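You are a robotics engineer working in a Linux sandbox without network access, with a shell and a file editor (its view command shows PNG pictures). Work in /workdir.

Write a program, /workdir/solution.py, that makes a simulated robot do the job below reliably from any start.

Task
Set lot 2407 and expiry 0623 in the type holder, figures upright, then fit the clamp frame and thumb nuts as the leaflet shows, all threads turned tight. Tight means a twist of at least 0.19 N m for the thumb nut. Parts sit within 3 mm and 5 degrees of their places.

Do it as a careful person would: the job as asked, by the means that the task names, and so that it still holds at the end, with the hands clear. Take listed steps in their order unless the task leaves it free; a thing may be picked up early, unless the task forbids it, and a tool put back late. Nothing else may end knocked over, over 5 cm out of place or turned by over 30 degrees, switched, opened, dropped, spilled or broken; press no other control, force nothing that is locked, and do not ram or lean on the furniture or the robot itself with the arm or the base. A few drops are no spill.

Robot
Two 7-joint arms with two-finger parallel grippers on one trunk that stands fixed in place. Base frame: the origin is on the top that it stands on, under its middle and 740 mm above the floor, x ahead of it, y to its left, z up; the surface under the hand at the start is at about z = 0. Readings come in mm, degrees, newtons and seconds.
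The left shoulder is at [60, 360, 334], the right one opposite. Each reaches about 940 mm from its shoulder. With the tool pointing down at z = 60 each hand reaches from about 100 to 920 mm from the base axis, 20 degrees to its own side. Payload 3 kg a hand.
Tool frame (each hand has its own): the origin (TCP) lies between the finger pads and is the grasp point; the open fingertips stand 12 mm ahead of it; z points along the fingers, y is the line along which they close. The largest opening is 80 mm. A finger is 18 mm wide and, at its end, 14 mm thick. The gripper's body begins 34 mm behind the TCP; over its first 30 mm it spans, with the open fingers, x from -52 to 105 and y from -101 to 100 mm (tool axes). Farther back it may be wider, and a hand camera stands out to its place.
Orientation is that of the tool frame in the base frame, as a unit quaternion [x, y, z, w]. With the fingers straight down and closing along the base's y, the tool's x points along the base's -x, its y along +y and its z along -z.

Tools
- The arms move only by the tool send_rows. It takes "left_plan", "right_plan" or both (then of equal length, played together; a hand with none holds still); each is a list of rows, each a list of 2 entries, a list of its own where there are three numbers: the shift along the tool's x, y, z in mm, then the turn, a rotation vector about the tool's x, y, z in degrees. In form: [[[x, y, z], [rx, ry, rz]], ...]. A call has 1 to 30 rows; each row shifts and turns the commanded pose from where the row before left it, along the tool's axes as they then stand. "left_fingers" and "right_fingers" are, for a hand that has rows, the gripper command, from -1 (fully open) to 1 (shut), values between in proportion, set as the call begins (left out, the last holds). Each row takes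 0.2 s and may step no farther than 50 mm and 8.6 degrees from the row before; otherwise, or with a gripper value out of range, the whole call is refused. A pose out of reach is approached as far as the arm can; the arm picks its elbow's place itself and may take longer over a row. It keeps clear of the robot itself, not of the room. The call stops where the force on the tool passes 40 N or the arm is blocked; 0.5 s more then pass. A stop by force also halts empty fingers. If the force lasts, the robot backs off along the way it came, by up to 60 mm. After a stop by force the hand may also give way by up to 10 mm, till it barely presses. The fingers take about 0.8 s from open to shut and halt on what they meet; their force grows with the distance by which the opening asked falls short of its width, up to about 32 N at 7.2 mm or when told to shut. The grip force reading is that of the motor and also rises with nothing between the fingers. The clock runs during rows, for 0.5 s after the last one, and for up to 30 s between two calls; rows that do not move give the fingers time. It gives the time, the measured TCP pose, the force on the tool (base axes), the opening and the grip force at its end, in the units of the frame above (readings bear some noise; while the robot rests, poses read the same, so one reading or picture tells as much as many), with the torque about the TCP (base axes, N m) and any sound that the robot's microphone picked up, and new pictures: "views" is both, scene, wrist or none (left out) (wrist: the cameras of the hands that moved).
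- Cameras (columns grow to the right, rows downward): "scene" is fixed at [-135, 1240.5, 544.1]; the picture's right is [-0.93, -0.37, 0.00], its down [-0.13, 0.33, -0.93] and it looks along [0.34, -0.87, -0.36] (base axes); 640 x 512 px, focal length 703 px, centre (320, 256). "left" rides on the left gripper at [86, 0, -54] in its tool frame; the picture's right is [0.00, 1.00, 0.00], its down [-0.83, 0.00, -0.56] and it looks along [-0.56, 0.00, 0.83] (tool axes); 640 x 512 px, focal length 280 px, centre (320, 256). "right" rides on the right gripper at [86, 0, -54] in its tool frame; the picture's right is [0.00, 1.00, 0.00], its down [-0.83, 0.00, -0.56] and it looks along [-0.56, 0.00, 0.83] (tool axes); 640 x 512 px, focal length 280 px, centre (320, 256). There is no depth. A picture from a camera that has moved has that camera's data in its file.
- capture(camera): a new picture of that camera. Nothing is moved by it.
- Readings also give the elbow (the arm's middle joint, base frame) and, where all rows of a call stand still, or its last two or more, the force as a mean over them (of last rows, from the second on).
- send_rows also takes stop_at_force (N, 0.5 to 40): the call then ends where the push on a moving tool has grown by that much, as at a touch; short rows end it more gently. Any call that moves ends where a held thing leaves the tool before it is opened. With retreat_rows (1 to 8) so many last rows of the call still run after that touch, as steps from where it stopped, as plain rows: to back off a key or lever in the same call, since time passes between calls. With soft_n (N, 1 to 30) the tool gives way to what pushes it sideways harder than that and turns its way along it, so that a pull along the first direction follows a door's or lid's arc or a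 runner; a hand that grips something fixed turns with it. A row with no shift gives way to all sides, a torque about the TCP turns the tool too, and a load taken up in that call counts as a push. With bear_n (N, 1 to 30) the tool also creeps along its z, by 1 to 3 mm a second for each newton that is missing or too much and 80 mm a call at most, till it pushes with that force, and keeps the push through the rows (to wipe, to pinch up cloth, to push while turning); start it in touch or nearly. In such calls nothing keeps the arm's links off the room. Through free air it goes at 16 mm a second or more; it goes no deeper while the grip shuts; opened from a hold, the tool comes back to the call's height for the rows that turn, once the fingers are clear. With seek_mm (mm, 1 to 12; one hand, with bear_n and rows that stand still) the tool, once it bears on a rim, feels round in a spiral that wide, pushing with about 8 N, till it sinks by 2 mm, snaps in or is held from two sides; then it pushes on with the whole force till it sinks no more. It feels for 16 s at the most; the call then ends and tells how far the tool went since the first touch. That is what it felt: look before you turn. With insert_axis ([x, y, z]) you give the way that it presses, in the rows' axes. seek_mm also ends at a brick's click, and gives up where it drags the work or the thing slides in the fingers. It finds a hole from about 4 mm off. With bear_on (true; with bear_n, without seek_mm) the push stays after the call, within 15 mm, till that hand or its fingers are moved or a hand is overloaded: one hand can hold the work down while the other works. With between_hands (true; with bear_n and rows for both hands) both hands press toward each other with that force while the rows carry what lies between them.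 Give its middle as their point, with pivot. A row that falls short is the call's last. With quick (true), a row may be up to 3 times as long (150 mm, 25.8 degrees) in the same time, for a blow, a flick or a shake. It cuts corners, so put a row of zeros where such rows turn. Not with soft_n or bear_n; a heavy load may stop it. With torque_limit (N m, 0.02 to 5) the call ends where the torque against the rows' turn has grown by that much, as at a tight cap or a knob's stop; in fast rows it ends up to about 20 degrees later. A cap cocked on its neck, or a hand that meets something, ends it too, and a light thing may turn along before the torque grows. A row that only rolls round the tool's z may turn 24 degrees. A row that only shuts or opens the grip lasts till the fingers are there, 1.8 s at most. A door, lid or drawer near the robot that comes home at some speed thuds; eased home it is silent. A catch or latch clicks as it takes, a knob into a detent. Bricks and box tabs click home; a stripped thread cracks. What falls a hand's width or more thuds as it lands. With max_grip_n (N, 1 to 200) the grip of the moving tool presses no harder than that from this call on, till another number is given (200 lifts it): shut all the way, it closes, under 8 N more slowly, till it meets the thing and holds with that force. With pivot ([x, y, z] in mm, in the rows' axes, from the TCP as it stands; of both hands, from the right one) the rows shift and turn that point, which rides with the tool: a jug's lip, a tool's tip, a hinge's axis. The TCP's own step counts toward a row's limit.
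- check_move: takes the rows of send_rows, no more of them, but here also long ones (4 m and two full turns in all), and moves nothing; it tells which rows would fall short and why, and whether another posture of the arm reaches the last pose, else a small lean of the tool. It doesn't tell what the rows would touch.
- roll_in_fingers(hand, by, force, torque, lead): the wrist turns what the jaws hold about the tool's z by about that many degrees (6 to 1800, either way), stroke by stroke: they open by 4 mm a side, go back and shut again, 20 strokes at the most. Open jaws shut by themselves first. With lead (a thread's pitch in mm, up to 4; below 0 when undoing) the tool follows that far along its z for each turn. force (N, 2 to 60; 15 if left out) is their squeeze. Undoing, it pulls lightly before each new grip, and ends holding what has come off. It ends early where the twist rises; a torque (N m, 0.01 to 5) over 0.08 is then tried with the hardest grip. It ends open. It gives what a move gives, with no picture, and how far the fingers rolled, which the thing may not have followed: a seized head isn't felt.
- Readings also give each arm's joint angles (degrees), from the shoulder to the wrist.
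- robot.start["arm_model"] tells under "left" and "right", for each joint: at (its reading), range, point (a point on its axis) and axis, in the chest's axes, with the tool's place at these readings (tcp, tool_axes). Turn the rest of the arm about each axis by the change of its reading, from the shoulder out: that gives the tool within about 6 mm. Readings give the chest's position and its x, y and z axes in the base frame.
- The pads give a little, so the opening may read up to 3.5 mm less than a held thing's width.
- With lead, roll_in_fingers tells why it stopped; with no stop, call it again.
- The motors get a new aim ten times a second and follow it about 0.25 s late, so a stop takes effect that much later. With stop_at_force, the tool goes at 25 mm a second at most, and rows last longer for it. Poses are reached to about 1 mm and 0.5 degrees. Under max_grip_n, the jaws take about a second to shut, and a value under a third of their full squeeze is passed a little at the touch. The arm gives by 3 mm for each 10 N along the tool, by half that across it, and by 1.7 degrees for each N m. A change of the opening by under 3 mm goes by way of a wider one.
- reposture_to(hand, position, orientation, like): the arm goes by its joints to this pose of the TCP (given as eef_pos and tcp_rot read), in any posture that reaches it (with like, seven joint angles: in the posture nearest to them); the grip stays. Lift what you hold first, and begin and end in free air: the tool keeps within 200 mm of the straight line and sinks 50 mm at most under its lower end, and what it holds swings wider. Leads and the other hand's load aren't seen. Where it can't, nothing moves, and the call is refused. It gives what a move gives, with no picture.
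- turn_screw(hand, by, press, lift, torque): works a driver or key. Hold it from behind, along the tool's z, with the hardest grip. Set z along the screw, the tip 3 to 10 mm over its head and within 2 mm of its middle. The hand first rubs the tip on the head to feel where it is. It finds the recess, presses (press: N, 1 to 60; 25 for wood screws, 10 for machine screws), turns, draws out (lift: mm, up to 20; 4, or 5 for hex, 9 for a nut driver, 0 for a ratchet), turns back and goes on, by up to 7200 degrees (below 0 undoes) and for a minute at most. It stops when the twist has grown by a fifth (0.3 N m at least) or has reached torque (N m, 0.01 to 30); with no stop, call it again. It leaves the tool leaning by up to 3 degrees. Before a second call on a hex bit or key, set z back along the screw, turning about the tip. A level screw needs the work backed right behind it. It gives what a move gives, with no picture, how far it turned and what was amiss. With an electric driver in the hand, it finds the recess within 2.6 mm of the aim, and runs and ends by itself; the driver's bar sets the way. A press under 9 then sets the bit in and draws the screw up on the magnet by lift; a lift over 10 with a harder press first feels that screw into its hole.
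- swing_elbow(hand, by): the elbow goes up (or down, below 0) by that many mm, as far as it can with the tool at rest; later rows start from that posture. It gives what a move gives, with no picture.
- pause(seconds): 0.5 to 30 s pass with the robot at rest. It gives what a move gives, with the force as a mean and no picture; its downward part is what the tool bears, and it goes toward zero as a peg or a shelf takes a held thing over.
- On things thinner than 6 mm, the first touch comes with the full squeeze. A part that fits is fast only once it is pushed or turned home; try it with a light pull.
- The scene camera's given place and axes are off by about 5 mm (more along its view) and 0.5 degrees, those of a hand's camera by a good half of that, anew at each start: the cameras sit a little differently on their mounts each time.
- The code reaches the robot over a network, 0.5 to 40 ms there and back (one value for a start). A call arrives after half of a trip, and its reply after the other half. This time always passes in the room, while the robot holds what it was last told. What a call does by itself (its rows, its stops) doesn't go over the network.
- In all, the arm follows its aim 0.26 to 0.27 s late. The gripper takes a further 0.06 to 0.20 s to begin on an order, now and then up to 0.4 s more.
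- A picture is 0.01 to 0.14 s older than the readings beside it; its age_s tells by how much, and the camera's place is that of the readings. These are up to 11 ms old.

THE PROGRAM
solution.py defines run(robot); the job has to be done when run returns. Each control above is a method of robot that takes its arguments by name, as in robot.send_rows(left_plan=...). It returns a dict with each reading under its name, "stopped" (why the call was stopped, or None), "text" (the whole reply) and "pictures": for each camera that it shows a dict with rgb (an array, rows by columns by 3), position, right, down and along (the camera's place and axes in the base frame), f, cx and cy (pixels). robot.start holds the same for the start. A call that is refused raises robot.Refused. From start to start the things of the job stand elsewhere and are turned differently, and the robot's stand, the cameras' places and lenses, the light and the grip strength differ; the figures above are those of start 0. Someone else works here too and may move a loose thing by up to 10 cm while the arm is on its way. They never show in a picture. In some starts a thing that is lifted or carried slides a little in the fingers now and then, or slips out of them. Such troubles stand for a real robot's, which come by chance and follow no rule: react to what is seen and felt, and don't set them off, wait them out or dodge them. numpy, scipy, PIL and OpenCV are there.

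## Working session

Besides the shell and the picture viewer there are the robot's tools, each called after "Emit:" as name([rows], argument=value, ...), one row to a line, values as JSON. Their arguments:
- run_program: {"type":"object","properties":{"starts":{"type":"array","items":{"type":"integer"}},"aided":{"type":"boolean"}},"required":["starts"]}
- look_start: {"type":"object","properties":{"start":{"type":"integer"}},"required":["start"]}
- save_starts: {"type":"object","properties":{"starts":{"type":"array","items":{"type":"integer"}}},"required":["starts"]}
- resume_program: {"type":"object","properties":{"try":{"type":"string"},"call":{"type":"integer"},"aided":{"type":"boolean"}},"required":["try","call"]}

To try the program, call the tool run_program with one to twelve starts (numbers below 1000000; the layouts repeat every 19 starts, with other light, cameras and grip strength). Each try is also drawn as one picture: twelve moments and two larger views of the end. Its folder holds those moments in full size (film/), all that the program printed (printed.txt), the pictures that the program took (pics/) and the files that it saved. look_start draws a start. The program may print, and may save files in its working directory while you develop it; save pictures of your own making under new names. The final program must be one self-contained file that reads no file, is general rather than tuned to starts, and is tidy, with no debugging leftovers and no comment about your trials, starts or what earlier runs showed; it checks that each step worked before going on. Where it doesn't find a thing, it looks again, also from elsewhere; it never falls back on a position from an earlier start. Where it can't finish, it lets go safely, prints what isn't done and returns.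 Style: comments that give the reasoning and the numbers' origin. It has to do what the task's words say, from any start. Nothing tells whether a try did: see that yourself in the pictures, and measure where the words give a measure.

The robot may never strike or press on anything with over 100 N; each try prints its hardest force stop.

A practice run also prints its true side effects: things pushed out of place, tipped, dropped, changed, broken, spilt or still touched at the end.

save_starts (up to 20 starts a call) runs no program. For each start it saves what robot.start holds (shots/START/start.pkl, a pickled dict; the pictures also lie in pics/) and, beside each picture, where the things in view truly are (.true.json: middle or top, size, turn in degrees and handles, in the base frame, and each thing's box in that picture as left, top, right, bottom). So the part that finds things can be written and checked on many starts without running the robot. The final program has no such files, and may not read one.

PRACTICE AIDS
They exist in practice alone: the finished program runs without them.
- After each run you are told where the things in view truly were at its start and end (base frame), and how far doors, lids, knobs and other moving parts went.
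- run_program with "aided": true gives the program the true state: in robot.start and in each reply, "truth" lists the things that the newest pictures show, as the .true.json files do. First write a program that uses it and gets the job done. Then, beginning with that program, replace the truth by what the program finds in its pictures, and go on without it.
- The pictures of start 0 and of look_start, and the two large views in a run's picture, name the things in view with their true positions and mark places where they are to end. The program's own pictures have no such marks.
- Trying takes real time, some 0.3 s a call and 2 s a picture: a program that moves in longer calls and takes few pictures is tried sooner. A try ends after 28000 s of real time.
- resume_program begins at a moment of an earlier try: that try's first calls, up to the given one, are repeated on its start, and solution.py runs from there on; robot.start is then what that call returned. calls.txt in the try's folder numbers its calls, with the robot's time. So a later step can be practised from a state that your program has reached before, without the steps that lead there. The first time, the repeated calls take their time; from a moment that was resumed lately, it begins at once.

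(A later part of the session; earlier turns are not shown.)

```bash
cd /workdir; cat src/50_scene.py
```

```text
# ---------------------------------------------------------------------------
# What is where on the table.
# ---------------------------------------------------------------------------

ON_ITS_LEVEL = leeway((3, 3, 0), (0, 0, 5))  # of a part that may only have slid
UPRIGHT_COSINE = 0.97


class Part:
    def __init__(self, kind, pose, figure=None):
        self.kind, self.pose, self.figure = kind, pose, figure
        self.placed = False  # in the holder, or a spare in its socket
        self.outings = 0  # how often it was moved only to make it easier to get at

    @property
    def middle(self):
        return self.pose(MIDDLES[self.kind])

    @property
    def upright(self):
        return self.pose.R[2, 2] > UPRIGHT_COSINE

    def boxes(self):
        return SHAPES[self.kind].at(self.pose)


def settled(kind, pose):
    """The pose, brought down or up to the level that the part is evidently resting on."""
    drops = LEVELS - pose(CORNERS[kind])[:, 2].min()
    drop = drops[abs(drops).argmin()]
    return pose.shifted(drop * Z) if abs(drop) < 2.5 else pose


class Scene:
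    def __init__(self):
        # Until they are found, room is left for the wall and the leaflet along the back, and for low things anywhere.
        self.fixed = {'table': Boxes.spanning((-200, 900, -900, 900, -50, 0)),
                      'wall': Boxes.spanning((660, 800, -900, 900, 0, 900)),
                      'bases': ARM_BASES,
                      'leaflet': Boxes(LEAFLET.c, LEAFLET.R, LEAFLET.h * (1, 3, 1)).at(Pose((425, 0, 0))),
                      'unknown': Boxes.spanning((50, 600, -600, 600, 0, 50))}
        self.holder = self.board = None
        self.parts = []  # those that are not in a hand
        self.no_nuts = []  # places where something looked like a nut from afar, but not from close by

    def room(self, without=None):
        return Boxes.join(list(self.fixed.values()) + [p.boxes() for p in self.parts if p is not without])

    def brass(self, without=None):
        return Boxes.join([NOTHING] + [p.boxes() for p in self.parts if p.kind == 'type' and p is not without])

    def solids(self, without=None):
        """What is known to be there, unlike the room that is merely left for the unknown."""
        return Boxes.join([boxes for name, boxes in self.fixed.items() if name not in ('unknown', 'corners')]
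                          + [p.boxes() for p in self.parts if p is not without])

    def loose(self, kind=None):
        return [p for p in self.parts if kind in (None, p.kind) and not p.placed]

    def prepare(self, view):
        """The leaflet pictures the same parts, so it is masked out of every view."""
        view.disregard(Boxes.join([self.fixed['leaflet'], ARM_BASES]))
        return view

    def find_leaflet(self, views):
        score, pose = match_pattern(views, 'warm', 0, LEAFLET_PATTERN, np.arange(-20, 21, 2), 0.01)
        if score > 0.6:
            self.fixed['leaflet'] = LEAFLET.at(pose)
        return score > 0.6

    def find_holder(self, views):
        # View by view: before calibration the views disagree by more than a pocket's wall.
        score, pose = max((match_holder(view, np.arange(-18, 19, 3)) for view in views), key=lambda found: found[0])
        if score > 0.7:
            self.holder = pose
        return score > 0.7

    def furnish(self):
        """The holder is screwed to the table, 455 mm from the wall. Other tools are kept in the far corners."""
        x, y = self.holder.p[:2]
        self.fixed['holder'] = HOLDER.at(self.holder)
        self.fixed['wall'] = Boxes.spanning((x + 455, 900, -900, 900, 0, 900))
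        self.fixed['corners'] = Boxes.spanning((x + 310, 900, y + 480, 900, 0, 40),
                                               (x + 270, 900, -900, y - 430, 0, 22))

    def count(self, kind):
        return sum(part.kind == kind for part in self.parts)

    def is_complete(self):
        return len(self.loose('type')) >= len(CODE) and self.count('nut') >= len(STUDS_Y) and self.count('frame')

    def find_board(self, views):
        score, pose = match_pattern(views, 'grey', 13, BOARD_PATTERN, np.arange(-20, 21, 2), 0.05)
        if score > 0.5:
            self.board, self.fixed['board'] = pose, BOARD.at(pose)

    def find_frame(self, views):
        """On its rest or flat on some level; failing a good fit there, propped up or on its edge."""
        matches = [(z, *match_pattern(views, 'blue', z + FRAME_THICKNESS, FRAME_PATTERN, np.arange(-90, 90, 4), 0.05))
                   for z in (14, 0, BLOCK_TOP)]
        guesses = [pose.shifted(z * Z) for z, score, pose in matches if score > 0.3]
        fits = [self.refine('frame', views, guess, ON_ITS_LEVEL, reaches=(6, 4, 2, 1)) for guess in guesses]
        for guess, roll in product(guesses, (0, -45, 45, 90)):
            if max(quality for quality, _ in fits) < SURE_FIT['frame']:
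                pose = guess @ Pose(MIDDLES['frame'], rot(1, roll)) @ Pose(-MIDDLES['frame'])
                freedom = leeway(8, (4, 12, 4), guess.R)
                quality, pose = self.refine('frame', views, pose, freedom, reaches=(12, 8, 6, 4, 2, 1))
                fits.append((quality - LEANING_DOUBT, pose))
        quality, pose = max(fits, key=lambda fit: fit[0], default=(0, None))
        log('frame fits', vec(*[m[1] for m in matches]), vec(*[f[0] for f in fits]))
        if quality > GOOD_FIT['frame']:
            self.parts.append(Part('frame', pose))
            if abs(pose.p[2] - 14) < 2:
                self.fixed.setdefault('rest', FRAME_REST.at(flat_pose(*pose.p[:2], 0, pose.yaw)))

    def refine(self, kind, views, pose, freedom, without=None, reaches=(3, 2, 1, 0.7)):
        """(quality, pose) of a part of this kind that is thought to be at this pose."""
        solids = self.solids(without).near(pose.p, 200)
        if kind == 'type':
            return refine_type(views, pose, freedom, solids, self.brass(without), reaches)
        if kind == 'nut':
            return refine_nut(views, pose, freedom, solids, reaches)
        pose, _, quality = fit_edges(views, 'blue', outline_edges(FRAME, solids, NOTHING), pose, freedom, reaches, 0.03)
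        return quality, pose

    def confirm(self, part, views):
        """Corrects a part's pose from pictures. False if they don't show it there."""
        quality, pose = self.refine(part.kind, views, part.pose, ON_ITS_LEVEL, part)
        log('confirm', part.kind, part.figure, round(quality, 2), pose.p - part.pose.p, round(wrap(pose.yaw - part.pose.yaw), 1))
        if part.kind == 'nut' and min(norm(view.camera.p - pose.p) for view in views) < 260:
            # It looks much the same either way up; from close by the other ways can be ruled out.
            level = pose(NUT_MIDDLE) * (1, 1, 0) + pose(CORNERS['nut'])[:, 2].min() * Z
            rival, other = fit_nut(views, [level], self.solids(part).near(level, 90))
            quality *= rival < quality + 0.05 or other.R[:, 2] @ pose.R[:, 2] > 0.8
        if quality > GOOD_FIT[part.kind]:
            part.pose = pose
        return quality > GOOD_FIT[part.kind]

    def sits_at(self, part, goal, views):
        """Whether the pictures show a part down in its place. Sideways it is held, but it could stand too high."""
        quality, pose = self.refine(part.kind, views, goal, leeway((0.5, 0.5, 4), (1, 1, 0.5)), part)
        rise = (part.boxes().corners() - SHAPES[part.kind].at(pose).corners())[:, 2]
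        log('sits', part.kind, part.figure, round(quality, 2), pose.p - goal.p, rotvec(pose.R @ goal.R.T), abs(rise).max().round(1))
        return quality > GOOD_FIT[part.kind] and abs(rise).max() < 2.5

    def forget_if_gone(self, parts, views):
        """Only views from fairly high up count: beyond 50 degrees a true fit may score as low as a false one."""
        for part in parts:
            corners = part.boxes().corners()
            seeing = [view for view in views if view.shows(corners).mean() > 0.7
                      and angle_between(view.camera.p - part.middle, Z) < 50
                      and not self.solids(part).blocks(view.camera.p, part.middle[None])[0]]
            if seeing and not self.confirm(part, seeing):
                self.parts.remove(part)

    def update(self, views):
        """Forgets loose parts that are plainly gone and adds new ones. The frame goes first: it may hide others."""
        self.forget_if_gone(self.loose('frame'), views)
        if not self.count('frame'):
            self.find_frame(views)
        self.forget_if_gone(self.loose('type') + self.loose('nut'), views)
        self.find_types(views)
        for part in self.loose('type'):
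            if part.figure is None:
                self.refit(part, views)
        self.find_nuts(views)

    def find_spares(self, views):
        """The types in the board's sockets, where the board hides their feet."""
        for x, y in BOARD_SOCKETS if self.board else ():
            pose = self.board @ Pose((x, y, 8))
            head = pose((0, 0, 22))
            seeing = [view for view in views if view.shows(head)]
            if seeing and np.mean([view.sample('brass', view.project(head)) for view in seeing]) > 0.7:
                quality, pose = self.refine('type', seeing, pose, ON_ITS_LEVEL)
                if quality > 0.6:
                    self.parts.append(Part('type', pose))
                    self.read(self.parts[-1], seeing)
                    self.parts[-1].placed = self.parts[-1].figure not in set(CODE)

    def find_types(self, views):
        """Adds a type for each patch of brass that no known one accounts for."""
        for view in reversed(views):
            dismissed = np.zeros(view.rgb.shape[:2], bool)
            while True:
                known = cv2.dilate(paint(view, self.brass()), np.ones((7, 7))) > 0
                fresh = (view.layer('brass') * view.layer('table') > 0) & ~known & ~dismissed
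                depth = cv2.distanceTransform(fresh.astype(np.uint8), cv2.DIST_L2, 3)
                if depth.max() < 3.5:  # half a type's thickness, in pixels, from 560 mm away
                    break
                pixel = vec(*np.unravel_index(depth.argmax(), depth.shape)[::-1])
                if not self.add_type(views, view, pixel, depth.max()):
                    labels = ndimage.label(fresh)[0]
                    dismissed |= labels == labels[int(pixel[1]), int(pixel[0])]
                rows, columns = np.ogrid[:fresh.shape[0], :fresh.shape[1]]
                dismissed |= np.hypot(columns - pixel[0], rows - pixel[1]) <= depth.max()

    def add_type(self, views, view, pixel, radius):
        seeds = np.array([view.on_level(pixel, z) for z in (13, 7, 10, *range(15, 50, 3))])
        if not 3 < radius * norm(seeds[0] - view.camera.p) / view.f < 22:
            return False
        seeds = seeds[self.solids().distance(seeds).min(1) < 14.5]
        seeing = [v for v in views if v is view or v.shows(seeds[0])]
        quality, pose = fit_type(seeing, seeds, self.solids(), self.brass())
        if quality < 0.7 and len(seeing) > 1:  # it may have been moved between the pictures
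            seeing = [view]
            quality, pose = fit_type(seeing, seeds, self.solids(), self.brass())
        if quality < 0.65 or self.brass().distance(pose(TYPE_MIDDLE)).min() < 3:
            return False
        self.parts.append(Part('type', pose))
        self.settle_type(self.parts[-1], pose, seeing)
        return True

    def refit(self, part, views):
        """Fits a type afresh: the brass of a neighbour that was not yet known may have spoilt the first fit."""
        seeing = [view for view in views if view.shows(part.middle)]
        if seeing:
            quality, pose = fit_type(seeing, part.middle + np.outer((0, -4, 4), Z), self.solids(part), self.brass(part))
            if quality > GOOD_FIT['type']:
                self.settle_type(part, pose, seeing)

    def settle_type(self, part, pose, views):
        part.pose = self.refine('type', views, settled('type', pose), ON_ITS_LEVEL, part, reaches=(1,))[1]
        self.read(part, views)

    @staticmethod
    def read(part, views):
        # True readings correlate by 0.87 or more and lead by 0.1 or more.
        figure, pose, likeness, lead = read_figure(views, part.pose)
        sure = likeness > 0.75 and lead > 0.04
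        if sure:
            part.figure, part.pose = figure, pose
        return sure

    def find_nuts(self, views):
        """Those that stand upright on the table."""
        for place in upright_nut_places(views):
            seeing = self.seeing(views, place + NUT_MIDDLE)
            if seeing and self.solids().distance(place + NUT_MIDDLE).min() > 5:
                quality, pose = fit_nut(seeing, [place], self.solids().near(place, 90))
                if quality > GOOD_FIT['nut'] and pose.R[2, 2] > UPRIGHT_COSINE:
                    self.parts.append(Part('nut', pose))

    def seeing(self, views, point):
        """The three nearest of the views in which nothing hides a point."""
        solids = self.solids()
        views = [view for view in views if view.shows(point) and not solids.blocks(view.camera.p, point[None])[0]]
        return sorted(views, key=lambda view: norm(view.camera.p - point))[:3]

    def nut_along(self, views, eye, point):
        """(quality, pose) of a nut on a line of sight, at any of the levels where something there could bear it."""
        solids, levels = self.solids(), np.append(LEVELS[LEVELS != 14], THREAD_START)
        seeds = eye + np.outer((levels + NUT_MIDDLE[2] - eye[2]) / (point - eye)[2], point - eye) - NUT_MIDDLE
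        seeds = seeds[(solids.distance(seeds).min(1) < 6) & (solids.distance(seeds + NUT_MIDDLE).min(1) > 3)]
        seeing = self.seeing(views, seeds[-1] + NUT_MIDDLE) if len(seeds) else []
        return fit_nut(seeing, seeds, solids.near(seeds[-1], 90)) if seeing else (0, None)

    def stray_nuts(self, views):
        """The middles of things that could be a nut lying anyhow, the likeliest first."""
        known = self.solids().above(1)
        busy = [found for view in views for found in busy_places(view, known, self.brass())]
        lines = [(seat.p + 200 * Z, seat.p) for seat in map(self.nut_seat, STUDS_Y)]
        for _, view, place in sorted(busy, key=lambda found: -found[0]):
            if len(lines) < 24 and all(norm(place - point) > 12 for _, point in lines):
                lines.append((view.camera.p, place))
        places = []
        for quality, pose in sorted((self.nut_along(views, *line) for line in lines), key=lambda fit: -fit[0]):
            if quality > 0.3 and self.is_unclaimed(pose(NUT_MIDDLE), places + self.no_nuts):
                places.append(pose(NUT_MIDDLE))
                log('   suspect', round(quality, 2), places[-1].round(), round(angle_between(pose.R[:, 2], Z)))
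        return places

    def is_unclaimed(self, point, places=()):
        claimed = [*places, *(part.middle for part in self.parts if part.kind != 'frame')]
        return all(norm(point - other) > 16 for other in claimed)

    def add_stray_nut(self, views, place):
        """Judges one of the stray_nuts by pictures from close by."""
        quality, pose = self.nut_along(views, views[0].camera.p, place) if views else (0, None)
        log('   close look', round(quality, 2), pose and (pose(NUT_MIDDLE).round(), round(angle_between(pose.R[:, 2], Z))))
        if quality < GOOD_FIT['nut'] or not self.is_unclaimed(pose(NUT_MIDDLE)):
            return self.no_nuts.append(place)
        self.no_nuts.clear()
        nut = Part('nut', pose)
        self.parts.append(nut)
        frame_is_on = self.count('frame') and not self.loose('frame')
        for seat in map(self.nut_seat, STUDS_Y):  # it may have fallen squarely on its stud
            if frame_is_on and nut.upright and norm((pose.p - seat.p) * (1, 1, 0.2)) < 2.5:
                nut.pose, nut.placed = seat, True

    def crowding(self, part, spots):
        """How hard a part would be to get at in these places.

        Open fingers need 65 mm round it and a leaning palm 150 mm from the leaflet. Nearer than
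        x = 260 the hand is hemmed in by the robot's own body, beyond 400 by the leaflet's stand.
        """
        low = self.room(part).above(1).distance(spots * (1, 1, 0) + 5 * Z).min(1)
        leaflet = self.fixed['leaflet'].distance(spots + 60 * Z).min(1)
        return (np.maximum(65 - low, 0) / 12 + np.maximum(150 - leaflet, 0) / 30
                + np.maximum(spots[:, 0] - 400, 0) / 60 + np.maximum(260 - spots[:, 0], 0) / 60)

    def free_spots(self, part, towards):
        """(extra cost, place) of clear places in the middle of the table, best first: roomy, and on a part's way."""
        spots = np.array(list(product(range(190, 481, 15), range(-420, 421, 15), (0.0,))))
        cost = self.crowding(part, spots) + (norm(spots - part.middle, axis=1) + norm(spots - towards, axis=1)) / 200
        cost[self.room(part).above(1).distance(spots + 5 * Z).min(1) < 32] = np.inf  # the part and a finger
        cost[self.fixed['leaflet'].distance(spots + 60 * Z).min(1) < 112] = np.inf  # half the palm
        cost[abs(spots[:, 1] - self.holder.p[1]) > 450] = np.inf  # the table ends some 650 mm from the holder
        least, best = cost.min(), []
        while len(best) < 10 and np.isfinite(cost.min()):
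            best.append((cost.min() - least, spots[cost.argmin()]))
            cost[norm(spots - best[-1][1], axis=1) < 50] = np.inf
        return best

    def on_block(self, part):
        x, y, z = self.holder.inverse()(part.middle)
        return abs(x) < BLOCK_HALF[0] + 5 and abs(y) < BLOCK_HALF[1] + 5 and z > POCKET_FLOOR + 5

    def pocket(self, slot):
        return self.holder @ Pose((0, POCKETS_Y[slot], POCKET_FLOOR))

    def nut_seat(self, y):
        return self.holder @ Pose((0, y, BLOCK_TOP + FRAME_THICKNESS))

    def nut_on(self, y):
        return next((part for part in self.parts if part.kind == 'nut' and part.placed
                     and norm(part.pose.p - self.nut_seat(y).p) < 10), None)
```

```bash
cd /workdir; cat dev/debug.py dev/full.py dev/faults.py dev/calls.py dev/ed.py; cat dev/drops.py; ls dev; ls runs/046_start120; head -30 runs/046_start120/printed.txt; tail -20 runs/046_start120/printed.txt
```

```text
# ---- dev only ----
import pickle, time, sys, traceback
np.set_printoptions(suppress=True, precision=2, linewidth=200)
_LOG = open('log.txt', 'w', buffering=1); _N = [0]; _VIEWS = []
def log(*a): print(*a, file=_LOG)
def instrument(job, verbose=False):
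    rig = job.rig; call = rig.call; photo = rig.photograph
    def logged(control, arm, **a):
        try: r = call(control, arm, **a)
        except Trouble as e: log('REFUSED', control, rig.joints(a.get('hand', rig.active)).round(), np.round(a.get('like', 0)), str(e)[:150]); raise
        _N[0] += 1
        if r or any(k in a for k in ('seek_mm', 'by')):
            h = arm; extra = {k: v for k, v in a.items() if 'plan' not in k}
            text = ' '.join(l for l in rig.reading['text'].split('\n') if not l.startswith(('left', 'right', 'chest', 't:', 'truth')))
            text = text.replace('the commanded pose is now the measured one', 'C=M')
            log(f"#{_N[0]} t{rig.reading['t']}", control, extra, 'p', rig.pose(h).p, 'F', np.array(rig.reading[f'{h}_ft_force']), 'T', np.array(rig.reading[f'{h}_wrist_torque']), 'gap', rig.opening(h), '|', text[:420])
        return r
    def photograph(hand):
        v = photo(hand)
        _VIEWS.append(dict(tag=str(_N[0]), png=cv2.imencode('.png', v.rgb)[1], hand=hand, p=v.tool.p, R=v.tool.R, opening=v.opening, truth=rig.reading.get('truth')))
        log(f'#{_N[0]} photo {len(_VIEWS) - 1} {hand} t{rig.reading["t"]}')
        return v
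    rig.call, rig.photograph = logged, photograph
def dump(job, name):
    sc = job.scene; P = lambda p: p and (p.p, p.R)
    pickle.dump(dict(n=_N[0], t=job.rig.reading['t'], done=set(job.done), searches=job.searches, types={k: sc.parts.index(p) for k, p in job.types.items() if p in sc.parts}, mounts={h: P(m) for h, m in job.rig.mounts.items()}, active=job.rig.active, holder=P(sc.holder), board=P(sc.board),
                     fixed={k: (b.c, b.R, b.h) for k, b in sc.fixed.items()}, parts=[(p.kind, P(p.pose), p.figure, p.placed) for p in sc.parts]), open(f'state_{name}.pkl', 'wb'))
    log(f'#{_N[0]} STATE {name} t{job.rig.reading["t"]}')
def restore(job, path):
    d = pickle.load(open(path, 'rb')); sc = job.scene; P = lambda p: p and Pose(*p)
    job.rig.mounts.update({h: P(m) for h, m in d['mounts'].items()}); job.rig.active = d['active']; sc.holder, sc.board = P(d['holder']), P(d['board'])
    sc.fixed = {k: Boxes(*b) for k, b in d['fixed'].items()}; _N[0] = d['n']
    for kind, pose, figure, placed in d['parts']: sc.parts.append(Part(kind, P(pose), figure)); sc.parts[-1].placed = placed
    job.done = d.get('done', set()); job.searches = d.get('searches', 0); job.types = {k: sc.parts[i] for k, i in d.get('types', {}).items()}
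def finish(job):
    pickle.dump(_VIEWS, open('views.pkl', 'wb')); log('cpu', time.process_time())
def find_state(robot):
    import glob
    found = [f for f in sorted(glob.glob('/workdir/runs/0[3-9]*/state_*.pkl')) if 'drop' not in f and abs(pickle.load(open(f, 'rb'))['t'] - robot.start['t']) < 0.051]
    log('STATE', found); return globals().get('STATE') or found[-1]
def run(robot):
    job = Job(robot); instrument(job)
    recover, survey, count = job.recover, job.steps['finding the type holder'], [0]
    def logged_recover():
        count[0] += 1; dump(job, f'before{count[0]}'); recover()
        log('LOOSE', *[f'{p.kind} {p.figure} {p.middle.round()} {p.pose.R[:, 2].round(1)};' for p in job.scene.loose()])
        pickle.dump(_VIEWS, open('views.pkl', 'wb'))
    def logged_survey():
        r = survey(); dump(job, 'survey'); return r
    job.recover = logged_recover; job.steps['finding the type holder'] = logged_survey
    def dumping(name, tag):
        step, seen = job.steps[name], []
        def wrapped():
            if not seen: seen.append(1); dump(job, tag)
            return step()
        job.steps[name] = wrapped
    for name, tag in ((job.type_step(4), 'half'), ('the clamp frame', 'frame'), ('the thumb nut at the LOT end', 'nut1'), ('the thumb nut at the EXP end', 'nut2')): dumping(name, tag)
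    try:
        job.work(); job.finish()
    except Exception: log(traceback.format_exc()); print('EXCEPTION')
    log('UNDONE', job.undone()); print('undone', job.undone())
    finish(job)
# resumes the job and lets go of the load at chosen moments, to practise the recovery
FAULTS = []; SEED = 0
def run(robot):
    job = Job(robot); instrument(job); restore(job, find_state(robot)); rig, sc = job.rig, job.scene
    rng = np.random.default_rng(SEED + int(robot.start['t'])); todo = list(FAULTS); carry, pick, recover, count = job.carry, job.pick, job.recover, [0]
    def let_go(how):
        log('FAULT', how, job.held.kind, sc.holder.inverse()(rig.pose(job.hand).p).round())
        rig.set_fingers(job.hand, 60); rig.set_fingers(job.hand, 0)
    def due(*hows):
        return todo and todo[0][0] == job.held.kind and todo[0][1] in hows and todo.pop(0)[1]
    def faulty_pick(part, *how):
        pick(part, *how)
        if due('lift'): let_go('lift'); job.check_grip()
    def faulty_carry(goal, aside=0, stroke=0):
        carry(goal, aside, stroke)
        if goal.p[2] < 15: return
        how = due('there', 'over', 'skew')
        if how in ('over', 'skew'):
            shift = vec(*rng.normal(0, 1 if how == 'over' else 7, 2), -rng.uniform(0, 15)); rig.line(job.hand, rig.aims[job.hand].shifted(shift - aside), 8)
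        if how: let_go(how)
    def logged_recover():
        count[0] += 1; dump(job, f'before{count[0]}'); recover()
        log('LOOSE', *[f'{p.kind} {p.figure} {sc.holder.inverse()(p.middle).round()} {p.pose.R[:, 2].round(1)};' for p in sc.loose()])
        pickle.dump(_VIEWS, open('views.pkl', 'wb'))
    job.carry, job.pick, job.recover = faulty_carry, faulty_pick, logged_recover
    try:
        job.work(); job.finish()
    except Exception: log(traceback.format_exc()); print('EXCEPTION')
    log('UNDONE', job.undone()); print('undone', job.undone(), 'faults left', todo)
    finish(job)
"""calls.py TAG RUN... : the call numbers of that state"""
import sys,pickle
for run in sys.argv[2:]:
    d=pickle.load(open(f'/workdir/runs/{run}/state_{sys.argv[1]}.pkl','rb'))
    print(run,d['t'],[int(c[0]) for c in (l.split() for l in open(f'/workdir/runs/{run}/calls.txt')) if abs(float(c[1])-d['t'])<0.051])
def edit(path,*pairs):
    path=path if path.startswith('/') else '/workdir/src/'+path
    s=open(path).read()
    for a,b in pairs:
        if isinstance(a,tuple):
            i=s.index(a[0]); s=s[:i]+b+(s[s.index(a[1],i):] if a[1] else '')
        else:
            assert s.count(a)==1,(s.count(a),a)
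            s=s.replace(a,b)
    open(path,'w').write(s)
SEED = 0
def run(robot):
    job = Job(robot); instrument(job); STATE = find_state(robot); restore(job, STATE); rig, sc = job.rig, job.scene
    rng = np.random.default_rng(SEED + int(robot.start['t'])); count = [0]
    NAMES = {'type': 'figure', 'nut': 'thumb nut', 'frame': 'clamp frame'}
    def record(kind, place, how):
        first = len(_VIEWS); dump(job, f'drop{count[0]}')
        views = job.look(place, 230, lambda yaw, lean, sight: abs(lean - 25) / 12)
        views += job.look(place, 200, lambda yaw, lean, sight: abs(angle_between(sight, views[0].camera.R[:, 2]) - 35) / 8 + abs(lean - 10) / 20)
        def found():
            T = [t for v in _VIEWS[first:] for t in v['truth'] if NAMES[kind] in t['name']]
            T = [t for t in T if all(norm(p.middle - t['centre']) > 8 for p in sc.parts if p.kind == kind)]
            return min(T, key=lambda t: norm(place - t['centre']), default=None)
        if not found(): job.overview()
        t = found()
        if t:
            aim = np.array(t['centre'], float) + (*rng.normal(0, 25, 2), 0); lean0 = rng.uniform(0, 30); yaw0 = rng.uniform(-180, 180)
            more = job.look(aim, 230, lambda yaw, lean, sight: abs(lean - 25) / 12)
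            more += job.look(aim, 200, lambda yaw, lean, sight: abs(angle_between(sight, more[0].camera.R[:, 2]) - 35) / 8 + abs(lean - 10) / 20) if more else []
            job.look(np.array(t['centre'], float), 135, facing(yaw0, lean0))
        log('DROP', count[0], kind, how, first, len(_VIEWS), t and (sc.holder.inverse()(np.array(t['centre'], float)).round(), t['yaw'], t['tilt']))
        pickle.dump(dict(kind=kind, how=how, first=first, last=len(_VIEWS), truth=t, place=place), open(f'drop{count[0]}.pkl', 'wb')); count[0] += 1
        if t:
            R = rot(2, t['yaw'] + 90) @ rot(1, 90 * (kind == 'frame' and 50 < t['tilt'] < 130))
            part = Part(kind, Pose(np.array(t['centre']) - R @ MIDDLES[kind], R)); sc.parts.append(part)
            return part
    def blind(part):
        G = rough_grips(part)
        for g in G: g.width = max(g.width, 31); g.give = g.width - 4
        for k in range(2):
            options = job.pick_options(part, G)
            if not options: return False
            _, hand, grip, opening, q = options[0]
            try:
                rig.travel(hand, q); rig.set_fingers(hand, opening); job.close_on(part, grip, opening); rig.rise(hand, CARRY_HEIGHT); job.check_grip(); return True
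            except Trouble as e:
                log('blind failed', e); job.held = rig.load = None; rig.set_fingers(hand, 50); rig.rise(hand, CARRY_HEIGHT)
                if part not in sc.parts: sc.parts.append(part)
        return False
    def drop(goal, how):
        kind, hand = job.held.kind, job.hand
        if how in ('beside', 'over'):
            job.carry(goal, sc.holder.R @ vec(30, 0, 0) * (how == 'beside'))
            if how == 'over': rig.line(hand, rig.aims[hand].shifted(vec(*rng.normal(0, 1.5, 2), -rng.uniform(0, 15)) + (kind == 'frame') * rng.uniform(6, 20) * rng.choice((-1, 1)) * X), 8)
        else:
            for _ in range(50):
                xy = {'near': lambda: (rng.uniform(-50, 60), rng.uniform(-150, 150)), 'far': lambda: (rng.uniform(60, 190), rng.uniform(-300, 330))}[how]()
                tool = Pose(sc.holder((*xy, rng.uniform(95, 160))), down(rng.uniform(-180, 180), rng.uniform(-25, 25)))
                e = rig.posture_for(hand, [tool], rig.joints(hand))
                if e and e[0] < 4 and rig.outline(40).gap(tool.p[None], tool.R[None], sc.room())[0] > 20: break
            rig.travel(hand, e[1])
        place = rig.pose(hand).p * (1, 1, 0)
        rig.set_fingers(hand, 70); job.held = rig.load = None; rig.rise(hand, CARRY_HEIGHT + 30)
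        return record(kind, place, how)
    def series(parts, berth, first, hows):
        goal = None
        for _ in range(4):
            try: goal = goal or job.fetch([p for p in parts if p in sc.parts], berth)
            except Trouble as e: log('TROUBLE', e); job.recover()
        if not goal: return
        part = drop(goal, first)
        for how in hows:
            if not part or not blind(part): return
            part = drop(goal, how if part.kind != 'frame' or abs(job.grip.centre[1]) < 30 else 'far')
    try:
        if 'half' in STATE:
            for k, part in enumerate([p for p in sc.loose('type') if p.figure]):
                series([part], Berth(rig, 'type', [sc.pocket(4 + k % 2), sc.pocket(4 + k % 2) @ HALF_TURN]), ('beside', 'over')[k % 2], ('near', 'over', 'far'))
        elif 'frame' in STATE:
            seat = sc.holder.shifted(BLOCK_TOP * Z)
            series(sc.loose('frame'), Berth(rig, 'frame', [seat, seat @ HALF_TURN]), 'beside', ('near', 'beside', 'over', 'far', 'near', 'beside', 'far', 'over', 'near', 'beside', 'far', 'near'))
        else:
            for k, part in enumerate(sc.loose('nut')):
                seat = sc.nut_seat(STUDS_Y[k % 2])
                series([part], Berth(rig, 'nut', [rolled(seat, a) for a in range(0, 360, 30)]), ('beside', 'over')[k % 2], ('near', 'far', 'beside', 'near', 'over', 'far', 'near', 'far'))
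    except Exception: log(traceback.format_exc()); print('EXCEPTION')
    finish(job)
cal1.npy
calib.py
calls.py
cmp.py
core.py
debug.py
drops.py
drv.py
dv.py
ed.py
ends.py
exp1.py
exp2.py
exp3.py
faults.py
fit_holder.py
full.py
gather.py
layouts.py
lg.sh
lib0.py
meas.py
mont.py
probe.py
resume.py
sim.py
survey.py
vis0.py
calls.txt
film
film.png
pics
printed.txt
solution.py
the clamp frame: stopped (right hand): the held thing left the tool; the commanded pose is now the measured one
the clamp frame: there is no way to take hold of the frame
the clamp frame: there is no way to take hold of the frame
the clamp frame: there is no way to take hold of the frame
the clamp frame: there is no way to take hold of the frame
the clamp frame: there is no way to take hold of the frame
the clamp frame: there is no way to take hold of the frame
the clamp frame: there is no way to take hold of the frame
the clamp frame: there is no way to take hold of the frame
the clamp frame: there is no way to take hold of the frame
the clamp frame: there is no way to take hold of the frame
the clamp frame: there is no way to take hold of the frame
the clamp frame: there is no way to take hold of the frame
the clamp frame: there is no way to take hold of the frame
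the clamp frame: there is no way to take hold of the frame
the clamp frame: there is no way to take hold of the frame
the clamp frame: there is no way to take hold of the frame
the clamp frame: there is no way to take hold of the frame
the clamp frame: there is no way to take hold of the frame
the clamp frame: there is no way to take hold of the frame
the clamp frame: there is no way to take hold of the frame
the clamp frame: there is no way to take hold of the frame
the clamp frame: there is no way to take hold of the frame
the clamp frame: there is no way to take hold of the frame
the clamp frame: there is no way to take hold of the frame
the clamp frame: there is no way to take hold of the frame
the clamp frame: there is no way to take hold of the frame
the clamp frame: there is no way to take hold of the frame
the clamp frame: there is no way to take hold of the frame
the clamp frame: there is no way to take hold of the frame
the clamp frame: there is no way to take hold of the frame
the clamp frame: there is no way to take hold of the frame
the clamp frame: there is no way to take hold of the frame
the clamp frame: there is no way to take hold of the frame
the clamp frame: there is no way to take hold of the frame
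the clamp frame: there is no way to take hold of the frame
the clamp frame: there is no way to take hold of the frame
the clamp frame: there is no way to take hold of the frame
the clamp frame: there is no way to take hold of the frame
the clamp frame: there is no way to take hold of the frame
the clamp frame: there is no way to take hold of the frame
the clamp frame: there is no way to take hold of the frame
the clamp frame: there is no way to take hold of the frame
the clamp frame: there is no way to take hold of the frame
the clamp frame: there is no way to take hold of the frame
the clamp frame: there is no way to take hold of the frame
the clamp frame: there is no way to take hold of the frame
the clamp frame: there is no way to take hold of the frame
the clamp frame: there is no way to take hold of the frame
Not done: the clamp frame; the thumb nut at the LOT end; the thumb nut at the EXP end
```

```bash
cd /workdir; grep -H "^DROP.*frame" runs/0*/log.txt | cut -c1-170 | head -80; echo; grep -H "FAULT.*frame" runs/0*/log.txt | cut -c1-150 | head -40; cat dev/dv.py; cat src/30_view.py
```

```text
runs/033_start64/log.txt:DROP 0 frame beside 1 3 (array([108.,   2.,  14.]), -89.0, 4)
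runs/033_start64/log.txt:DROP 1 frame over 3 5 (array([ 0., -1., 36.]), -90.0, 0)
runs/034_start64/log.txt:DROP 0 frame beside 1 3 (array([80., -2.,  4.]), -95.0, 180)
runs/034_start64/log.txt:DROP 1 frame near 3 5 (array([ 13., 237.,  14.]), -168.0, 4)
runs/034_start64/log.txt:DROP 2 frame beside 5 7 (array([84.,  4.,  4.]), -87.0, 180)
runs/034_start64/log.txt:DROP 3 frame over 7 9 (array([-65.,  -3.,   4.]), -90.0, 0)

runs/039_start64/log.txt:FAULT lift frame [  38. -294.   85.]
runs/039_start64/log.txt:FAULT skew frame [ 2.  3. 84.]
runs/039_start64/log.txt:FAULT over frame [-1. -1. 73.]
import pickle,glob,sys,os
for _f in sorted(glob.glob('/workdir/src/*.py')): exec(compile(open(_f).read(),_f,'exec'))
from mont import mont
np.set_printoptions(suppress=True,precision=2,linewidth=200)
def load(run):
    d='/workdir/runs/'+run; mounts={h:NOMINAL_MOUNT for h in HANDS}; out=[]
    for r in pickle.load(open(d+'/views.pkl','rb')):
        v=View(dict(rgb=cv2.imdecode(r['png'],1),f=280.,cx=320.,cy=256.),r['hand'],Pose(r['p'],r['R']),r['opening'],mounts); v.tag=r['tag']; v.truth=r.get('truth'); out.append(v)
    return out

RUNS=['009_start0']+[f'010_start{i}' for i in (3,5,10,11,13,16,17)]
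def truth(V,tags=('survey',)):
    T={}
    for v in V:
        if v.tag in tags:
            for t in v.truth: T[(t['name'],round(t['centre'][0]/8),round(t['centre'][1]/8))]=t
    return list(T.values())
def crop(v,c,half=40,zoom=4,draw=(),img=None):
    px=v.project(c).round(); im=v.rgb if img is None else np.clip(np.repeat(img[...,None],3,2),0,255).astype(np.uint8)
    M=np.array([[zoom,0,-zoom*(px[0]-half)],[0,zoom,-zoom*(px[1]-half)]],float)
    out=cv2.warpAffine(np.ascontiguousarray(im),M,(2*half*zoom,)*2,flags=cv2.INTER_CUBIC)
    for pts,col in draw:
        for q in (v.project(pts)@M[:,:2].T+M[:,2]).reshape(-1,2): cv2.circle(out,tuple(int(round(k)) for k in np.clip(q,-1e4,1e4)),1,col,-1)
    return out
def log(*a): pass
def calibrated(run):
    """views of a full run, with mounts refitted from its first views"""
    V=load(run); f=f'/tmp/cal2_{run}.pkl'
    import re
    text=open(f'/workdir/runs/{run}/log.txt').read()
    m=re.search(r'PARTS \[(.*?)\] (\S+)',text); H=flat_pose(*map(float,m[1].split()),float(m[2]))
    n=len(re.findall(r' photo ',text[:m.start()]))
    if not os.path.exists(f):
        d={}
        for hand in HANDS:
            _,mm,q=fit_edges([v for v in V[:n] if v.hand==hand],'grey',lambda v,p:POCKET_EDGES,H,leeway((10,10,0),(0,0,3)),(7,5,3,1.5,1,1),0.02,hand); d[hand]=(mm.p,mm.R)
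        pickle.dump(d,open(f,'wb'))
    for h,m in pickle.load(open(f,'rb')).items(): V[0].mounts[h]=Pose(*m)
    return V,H,n
def wire(boxes,n=12):
    c=boxes.corners().reshape(-1,8,3); t=np.linspace(0,1,n)[:,None]
    return np.concatenate([b[i]+t*(b[i^k]-b[i]) for b in c for i in range(8) for k in (1,2,4) if i<i^k])
class FakeRobot:
    def __init__(s):
        s.start={}
        for h in HANDS:
            p,R,_=forward(h,PARKED); s.start.update({f'{h}_eef_pos':p,f'{h}_tcp_rot':Rotation.from_matrix(R).as_quat(),f'{h}_joint angles':PARKED,f'{h}_finger_gap':80})
def fake_job(i):
    """a Job whose scene holds layout i's true fixed things"""
    import layouts
    job=Job(FakeRobot()); sc=job.scene; del sc.fixed['unknown']; T=layouts.things(i)
    for t in T:
        P=flat_pose(*t['centre'][:2],0,t['yaw']+90)
        if t['name']=='type board': sc.board=P; sc.fixed['board']=BOARD.at(P); sc.holder=P@Pose((-105,-275,0)); sc.fixed['holder']=HOLDER.at(sc.holder)
        if t['name']=='code leaflet': sc.fixed['leaflet']=LEAFLET.at(P@Pose((-68,0,0)))
        if t['name']=='blue clamp frame': sc.parts.append(Part('frame',P.shifted(14*Z)))
        if 'figure' in t['name'] and t['tilt']<5: sc.parts.append(Part('type',P.shifted((t['centre'][2]-14)*Z)))
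        if t['name']=='thumb nut': sc.parts.append(Part('nut',P))
    return job,T
def real_job(run,name='survey'):
    job=Job(FakeRobot()); d=pickle.load(open(f'/workdir/runs/{run}/state_{name}.pkl','rb')); sc=job.scene; P=lambda p: p and Pose(*p)
    job.rig.mounts.update({h:P(m) for h,m in d['mounts'].items()}); sc.holder,sc.board=P(d['holder']),P(d['board'])
    sc.fixed={k:Boxes(*b) for k,b in d['fixed'].items()}; sc.fixed['bases']=ARM_BASES; sc.furnish()
    for kind,pose,figure,placed in d['parts']: sc.parts.append(Part(kind,P(pose),figure)); sc.parts[-1].placed=placed
    return job
# ---------------------------------------------------------------------------
# Pictures from the hand cameras.
# ---------------------------------------------------------------------------

# The data sheet's camera mount; its axes are the picture's right, down and viewing direction.
NOMINAL_MOUNT = Pose((86, 0, -54), rot(1, -34.2) @ rot(2, 90))

BRASS_WARMTH = 0.125  # (red - blue) / (red + blue): grey is 0, paper 0.06, brass 0.22 to 0.3
BRASS_REDNESS = 0.43  # (red - green) / (red - blue): brass is 0.24 to 0.39, wood over 0.47
FAINT_SLOPE = 0.015  # relative change of brightness for each pixel; the cameras' noise makes 0.003


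class View:
    """One picture. Its camera rides on the tool pose by `mounts`, so a later calibration counts."""

    def __init__(self, picture, hand, tool, opening, mounts):
        self.rgb, self.f = picture['rgb'], picture['f']
        self.centre = vec(picture['cx'], picture['cy']) - 0.5  # to pixel indices
        self.hand, self.tool, self.opening, self.mounts = hand, tool, opening, mounts
        self.layers = {}

    @property
    def camera(self):
        return self.tool @ self.mounts[self.hand]

    def project(self, points, camera=None):
        camera = camera or self.camera
        local = (np.asarray(points, float) - camera.p) @ camera.R
        return self.centre + self.f * local[..., :2] / np.maximum(local[..., 2:], 1.0)

    def rays(self, pixels):
        xy = (np.asarray(pixels, float) - self.centre) / self.f
        return unit(np.concatenate([xy, np.ones_like(xy[..., :1])], -1)) @ self.camera.R.T

    def on_level(self, pixels, z):
        """Where the sight lines of pixels meet the level z."""
        d, eye = self.rays(pixels), self.camera.p
        return eye + d * (z - eye[2]) / np.minimum(d[..., 2:], -1e-3)

    def layer(self, name):
        """'free' (not hidden by the gripper), 'table' (worth searching), 'grey', 'grain', or how strong a colour is."""
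        if not self.layers:
            free = np.zeros(self.rgb.shape[:2], np.uint8)
            free[4:-32, 4:-4] = 1  # the palm shows along the lower edge
            fingers = hand_boxes(self.opening).at(self.tool).corners().reshape(-1, 8, 3)[-6:]
            hidden = np.zeros_like(free)
            for corners in fingers:
                cv2.fillConvexPoly(hidden, cv2.convexHull(self.project(corners).astype(np.int32)), 1)
            free[cv2.dilate(hidden, np.ones((5, 5))) > 0] = 0
            # Most of any picture is grey table or steel, which gives the colour cast and exposure.
            rgb = cv2.GaussianBlur(self.rgb.astype(np.float32), (0, 0), 0.7) + 1
            some = rgb[::4, ::4][free[::4, ::4] > 0]
            rgb /= np.median(some / some.mean(1, keepdims=True), 0) * np.median(some.mean(1))
            r, g, b = np.moveaxis(rgb, -1, 0)
            warmth = (r - b) / (r + b + 0.15)
            brass = (warmth > BRASS_WARMTH) & (r - g < BRASS_REDNESS * (r - b))
            # Closing and filling make the black figure count with the brass round it.
            brass = cv2.morphologyEx(brass.astype(np.uint8), cv2.MORPH_CLOSE, np.ones((3, 3)))
            # Squared as a complex number, a slope keeps its direction but not which side is the brighter.
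            slope_down, slope_right = np.gradient(np.log(rgb.mean(2) + 0.1))
            square = (slope_right + 1j * slope_down) ** 2
            self.layers = {'free': free, 'table': free.copy(), 'grey': rgb.mean(2), 'warm': warmth, 'yellow': r - b,
                           'blue': b - r, 'brass': ndimage.binary_fill_holes(brass).astype(np.float32),
                           'grain': square / (abs(square) + FAINT_SLOPE ** 2)}
        return self.layers[name]

    def sample(self, name, pixels):
        """A layer's values at pixel positions (..., 2); zero off the picture."""
        layer = self.layer(name)
        values = ndimage.map_coordinates(layer, pixels.reshape(-1, 2).T[::-1], order=int(layer.dtype != np.uint8))
        return values.reshape(pixels.shape[:-1])

    def shows(self, points):
        return self.sample('free', self.project(points)) > 0

    def disregard(self, boxes):
        """Marks the pixels that show these boxes, or the room beyond the table, as not worth searching."""
        table = self.layer('table')
        rows, columns = (np.arange(1.5, n, 4) for n in table.shape)
        ends = self.on_level(np.stack(np.meshgrid(columns, rows), -1).reshape(-1, 2), 0)
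        hidden = boxes.blocks(self.camera.p, ends) | (abs(ends[:, 0] - 340) > 360) | (abs(ends[:, 1]) > 700)
        table[np.kron(hidden.reshape(len(rows), -1), np.ones((4, 4), bool))] = 0
```

```bash
cd /workdir; grep -n "" runs/046_start120/calls.txt | sed -n '205,275p' | cut -c1-170; ls runs/046_start120/pics | head -100 | tr '\n' ' '
```

```text
205:205 402.6 s send_rows
206:206 402.7 s check_move
207:207 404.2 s send_rows
208:208 407.8 s send_rows
209:209 409.9 s send_rows
210:210 409.9 s check_move
211:211 411.6 s send_rows
212:212 417.7 s reposture_to
213:213 417.7 s check_move
214:214 418.7 s send_rows
215:215 420.4 s send_rows
216:216 424.2 s send_rows
217:217 426.7 s send_rows
218:218 428.4 s send_rows
219:219 430.2 s send_rows
220:220 431.2 s send_rows
221:221 432.1 s send_rows
222:222 441.5 s reposture_to
223:223 443.9 s reposture_to
224:224 445.3 s reposture_to
225:225 447.6 s reposture_to
226:226 449.5 s send_rows
227:227 450.4 s send_rows
228:228 450.6 s check_move
229:229 452.1 s send_rows
230:230 455.6 s send_rows
231:231 457.8 s send_rows
232:232 457.8 s check_move
233:233 459.8 s send_rows
234:234 463.4 s reposture_to
235:235 463.4 s check_move
236:236 464.3 s send_rows
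237:237 465.8 s send_rows
238:238 467.1 s send_rows
239:239 469.3 s send_rows
240:240 470.8 s send_rows
241:241 472.5 s send_rows
242:242 473.4 s send_rows
243:243 477.4 s reposture_to
244:244 478.6 s reposture_to
245:245 481.5 s reposture_to
246:246 482.9 s send_rows
247:247 483.8 s send_rows
248:248 483.9 s check_move
249:249 485.4 s send_rows
250:250 489.0 s send_rows
251:251 490.9 s send_rows
252:252 490.9 s check_move
253:253 493.2 s send_rows
254:254 494.6 s reposture_to
255:255 496.0 s reposture_to
256:256 498.0 s reposture_to
257:257 498.0 s check_move
258:258 498.9 s send_rows
259:259 500.6 s send_rows
260:260 504.3 s send_rows
261:261 506.9 s send_rows
262:262 508.6 s send_rows
263:263 510.3 s send_rows
264:264 511.1 s send_rows
265:265 512.0 s send_rows
266:266 515.0 s reposture_to
267:267 516.3 s send_rows
268:268 517.3 s send_rows
269:269 517.5 s check_move
270:270 519.0 s send_rows
271:271 522.5 s send_rows
272:272 524.6 s send_rows
273:273 524.6 s check_move
274:274 526.5 s send_rows
275:275 529.9 s reposture_to
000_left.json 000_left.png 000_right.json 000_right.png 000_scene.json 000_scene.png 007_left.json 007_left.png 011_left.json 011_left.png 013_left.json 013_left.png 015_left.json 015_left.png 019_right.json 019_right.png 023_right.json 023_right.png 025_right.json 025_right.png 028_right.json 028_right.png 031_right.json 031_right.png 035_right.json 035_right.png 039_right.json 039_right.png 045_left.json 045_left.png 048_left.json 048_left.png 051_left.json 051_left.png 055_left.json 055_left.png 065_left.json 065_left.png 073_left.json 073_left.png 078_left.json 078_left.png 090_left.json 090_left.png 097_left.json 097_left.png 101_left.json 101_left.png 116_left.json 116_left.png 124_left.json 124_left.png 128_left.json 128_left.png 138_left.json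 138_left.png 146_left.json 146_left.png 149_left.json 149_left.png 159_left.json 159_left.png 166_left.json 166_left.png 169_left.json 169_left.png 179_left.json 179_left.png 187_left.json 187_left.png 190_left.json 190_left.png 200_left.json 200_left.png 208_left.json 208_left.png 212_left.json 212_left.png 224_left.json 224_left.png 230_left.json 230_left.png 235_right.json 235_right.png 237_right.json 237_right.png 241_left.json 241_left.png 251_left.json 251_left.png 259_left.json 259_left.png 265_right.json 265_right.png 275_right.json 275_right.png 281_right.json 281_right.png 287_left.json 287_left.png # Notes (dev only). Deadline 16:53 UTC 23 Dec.
```

```bash
cd /workdir; cp -r src /tmp/src_v1; ls runs/*/state_frame.pkl | tr '\n' ' '; python dev/calls.py frame 043_start82 043_start90; sed -n 1,140p src/40_finding.py
```

```text
runs/013_start1/state_frame.pkl runs/031_start64/state_frame.pkl runs/031_start65/state_frame.pkl runs/031_start66/state_frame.pkl runs/031_start70/state_frame.pkl runs/031_start73/state_frame.pkl runs/031_start75/state_frame.pkl runs/043_start78/state_frame.pkl runs/043_start82/state_frame.pkl runs/043_start86/state_frame.pkl runs/043_start87/state_frame.pkl runs/043_start90/state_frame.pkl runs/043_start93/state_frame.pkl 043_start82 607.7 [317]
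043_start90 420.9 [218]
# ---------------------------------------------------------------------------
# Finding the large things: a coarse match of a flat pattern, then a fit of their edges.
# ---------------------------------------------------------------------------

# The table as far as the hands reach. The coarse matches need only bring an edge within a few millimetres.
MAP_STEP = 2.0
MAP = np.stack(np.meshgrid(np.arange(-20, 720, MAP_STEP), np.arange(-720, 720, MAP_STEP), indexing='ij'), -1)


def at_height(xy, z):
    return np.concatenate([xy, np.full(xy.shape[:-1] + (1,), z)], -1)


def level_map(views, layer, z, grid=MAP):
    """The mean of a layer over the views, laid on the level z, and where any of them sees it."""
    total, count = np.zeros((2,) + grid.shape[:2], np.float32)
    for view in views:
        pixels = view.project(at_height(grid, z))
        seen = view.sample('table', pixels) > 0
        total[seen] += view.sample(layer, pixels[seen])
        count += seen
    return total / np.maximum(count, 1), count > 0


def match_pattern(views, layer, z, patches, yaws, contrast):
    """(score, pose) where rectangles (x0, x1, y0, y1, value), painted in order, fit the level z best.

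    The score is a normalised correlation that fades where the layer varies less than `contrast`.
    """
    image, seen = level_map(views, layer, z)
    seen = seen.astype(np.float32)
    reach = np.abs(np.array(patches)[:, :4]).reshape(-1, 2, 2).max((0, 2))
    best = (-1.0, None)
    for yaw in yaws:
        half = np.ceil(abs(rot(2, yaw)[:2, :2]) @ reach / MAP_STEP)
        cells = np.stack(np.meshgrid(*(np.arange(-h, h + 1) for h in half), indexing='ij'), -1)
        x, y = np.moveaxis(MAP_STEP * cells @ rot(2, yaw)[:2, :2], -1, 0)
        pattern, used = np.zeros((2,) + x.shape, np.float32)
        for x0, x1, y0, y1, value in patches:
            inside = (x >= x0) & (x < x1) & (y >= y0) & (y < y1)
            pattern[inside], used[inside] = value, 1
        pattern = used * (pattern - pattern[used > 0].mean())
        n, a, aa, b, ab = (cv2.filter2D(m, -1, k, borderType=cv2.BORDER_CONSTANT) for m, k in (
            (seen, used), (image, used), (image ** 2, used), (seen, pattern), (image, pattern)))
        n = np.maximum(n, 1)
        spread = np.maximum(aa - a * a / n, 0) + contrast ** 2 * used.sum()
        score = (ab - a * b / n) / np.sqrt(spread * (pattern ** 2).sum())
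        if score.max() > best[0]:
            best = (score.max(), flat_pose(*MAP[np.unravel_index(score.argmax(), score.shape)], 0, yaw))
    return best


def rectangle_edges(centre, half, spacing, outward=1):
    """Rows of (point, direction along the edge, direction to its brighter side) round a level rectangle."""
    rows = []
    for (i, j), s in product(((0, 1), (1, 0)), (-1, 1)):
        for t in np.linspace(-1, 1, 1 + int(2 * half[j] / spacing)) * (half[j] - 2.5):
            across, along = np.eye(3)[i], np.eye(3)[j]
            rows.append([centre + s * half[i] * across + t * along, along, s * outward * across])
    return np.array(rows)


def find_edges(view, layer, pose, edges, reach, least):
    """Looks across each edge, up to `reach` mm, for the steepest rise of a layer; if `least` is negative, or fall.

    Returns the model points for which there is one, its pixel, and the edge's normal in the picture.
    """
    points = pose(edges[:, 0])
    pixels = view.project(points)
    along, across = (view.project(points + 0.1 * edges[:, k] @ pose.R.T) - pixels for k in (1, 2))
    normal = unit(along[:, ::-1] * (-1, 1))
    scale = 10 * (normal * across).sum(1)  # pixels per mm, signed
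    normal *= np.sign(scale)[:, None]
    steps = np.linspace(-1, 1, 25) * np.maximum(reach * abs(scale), 2.0)[:, None]
    track = pixels[:, None] + steps[..., None] * normal[:, None]
    rise = view.sample(layer, track + 0.5 * normal[:, None]) - view.sample(layer, track - 0.5 * normal[:, None])
    if least < 0:
        rise, least = abs(rise), -least
    i, k = np.arange(len(rise)), rise[:, 1:-1].argmax(1) + 1
    before, peak, after = rise[i, k - 1], rise[i, k], rise[i, k + 1]
    vertex = (before - after) / np.minimum(2 * (before + after - 2 * peak), -1e-6)  # of a parabola through them
    offset = steps[i, k] + (steps[:, 1] - steps[:, 0]) * vertex
    good = (peak > least) & (peak >= np.maximum(before, after)) & view.sample('free', track).all(1)
    return edges[good, 0], (pixels + offset[:, None] * normal)[good], normal[good]


def robust_fit(misses, x, scale, rounds=4):
    """Gauss-Newton on residuals in pixels; those well over `scale` count little.

    The unknowns are in units of their plausible error, and are drawn towards zero accordingly.
    Neighbouring pixels err together, so each counts as if it were off by a whole pixel.
    """
    for _ in range(rounds):
        r = misses(x)
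        J = np.stack([(misses(x + step) - r) / 1e-3 for step in 1e-3 * np.eye(len(x))], 1)
        weighted = J.T / (1 + (r / scale) ** 2)
        x = x - np.linalg.solve(weighted @ J + np.eye(len(x)), weighted @ r + x)
    return x


def leeway(shifts, turns, axes=np.eye(3)):
    """How far a pose may plausibly be off, along and about three axes."""
    return block_diag(axes * shifts, axes * turns)


def fit_edges(views, layer, edges, pose, freedom, reaches, least, mount_of=None):
    """Refines a pose, and the camera mount of one hand if asked, on a thing's edges.

    edges(view, pose) gives the edges to look for, freedom the pose's leeway. Returns the pose, the
    mount, and the share of the visible edge points that lie within 0.7 px of where they should.
    """
    first_mount = views[0].mounts.get(mount_of)

    def unpack(x):
        return pose.nudged(freedom @ x[:6]), first_mount and first_mount.nudged(MOUNT_LEEWAY @ x[6:])

    def misses(x):
        thing, mount = unpack(x)
        return np.concatenate([((view.project(thing(points), mount and view.tool @ mount) - pixels) * normals).sum(1)
                               for view, (points, pixels, normals) in zip(views, found)])

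    x = np.zeros(12 if mount_of else 6)
    for reach in reaches:
        thing, mount = unpack(x)
        if mount_of:
            views[0].mounts[mount_of] = mount
        sought = [edges(view, thing) for view in views]
        found = [find_edges(view, layer, thing, rows, reach, least) for view, rows in zip(views, sought)]
        x = robust_fit(misses, x, 0.3 * reach + 0.1)
    thing, mount = unpack(x)
    visible = sum(view.shows(thing(rows[:, 0])).sum() for view, rows in zip(views, sought))
    return thing, mount, (abs(misses(x)) < 0.7).sum() / max(visible, 20)


MOUNT_LEEWAY = leeway(3, 0.4)  # the data sheet's tolerance for a hand camera
POCKET_EDGES = np.concatenate([rectangle_edges(vec(0, y, BLOCK_TOP), POCKET_HALF, 4) for y in POCKETS_Y])
# Dark pockets in a bright block, grey sockets in a white board, the blue frame, the lower edge of the cream paper.
HOLDER_PATTERN = [(-17, 17, -105, 105, 1)] + [(-11, 11, y - 7, y + 7, 0) for y in POCKETS_Y]
BOARD_PATTERN = [(-56, 56, -106, 106, 0), (-48, 48, -98, 98, 1)] + [
    (x - 12, x + 12, y - 8, y + 8, 0.3) for x, y in BOARD_SOCKETS]
```

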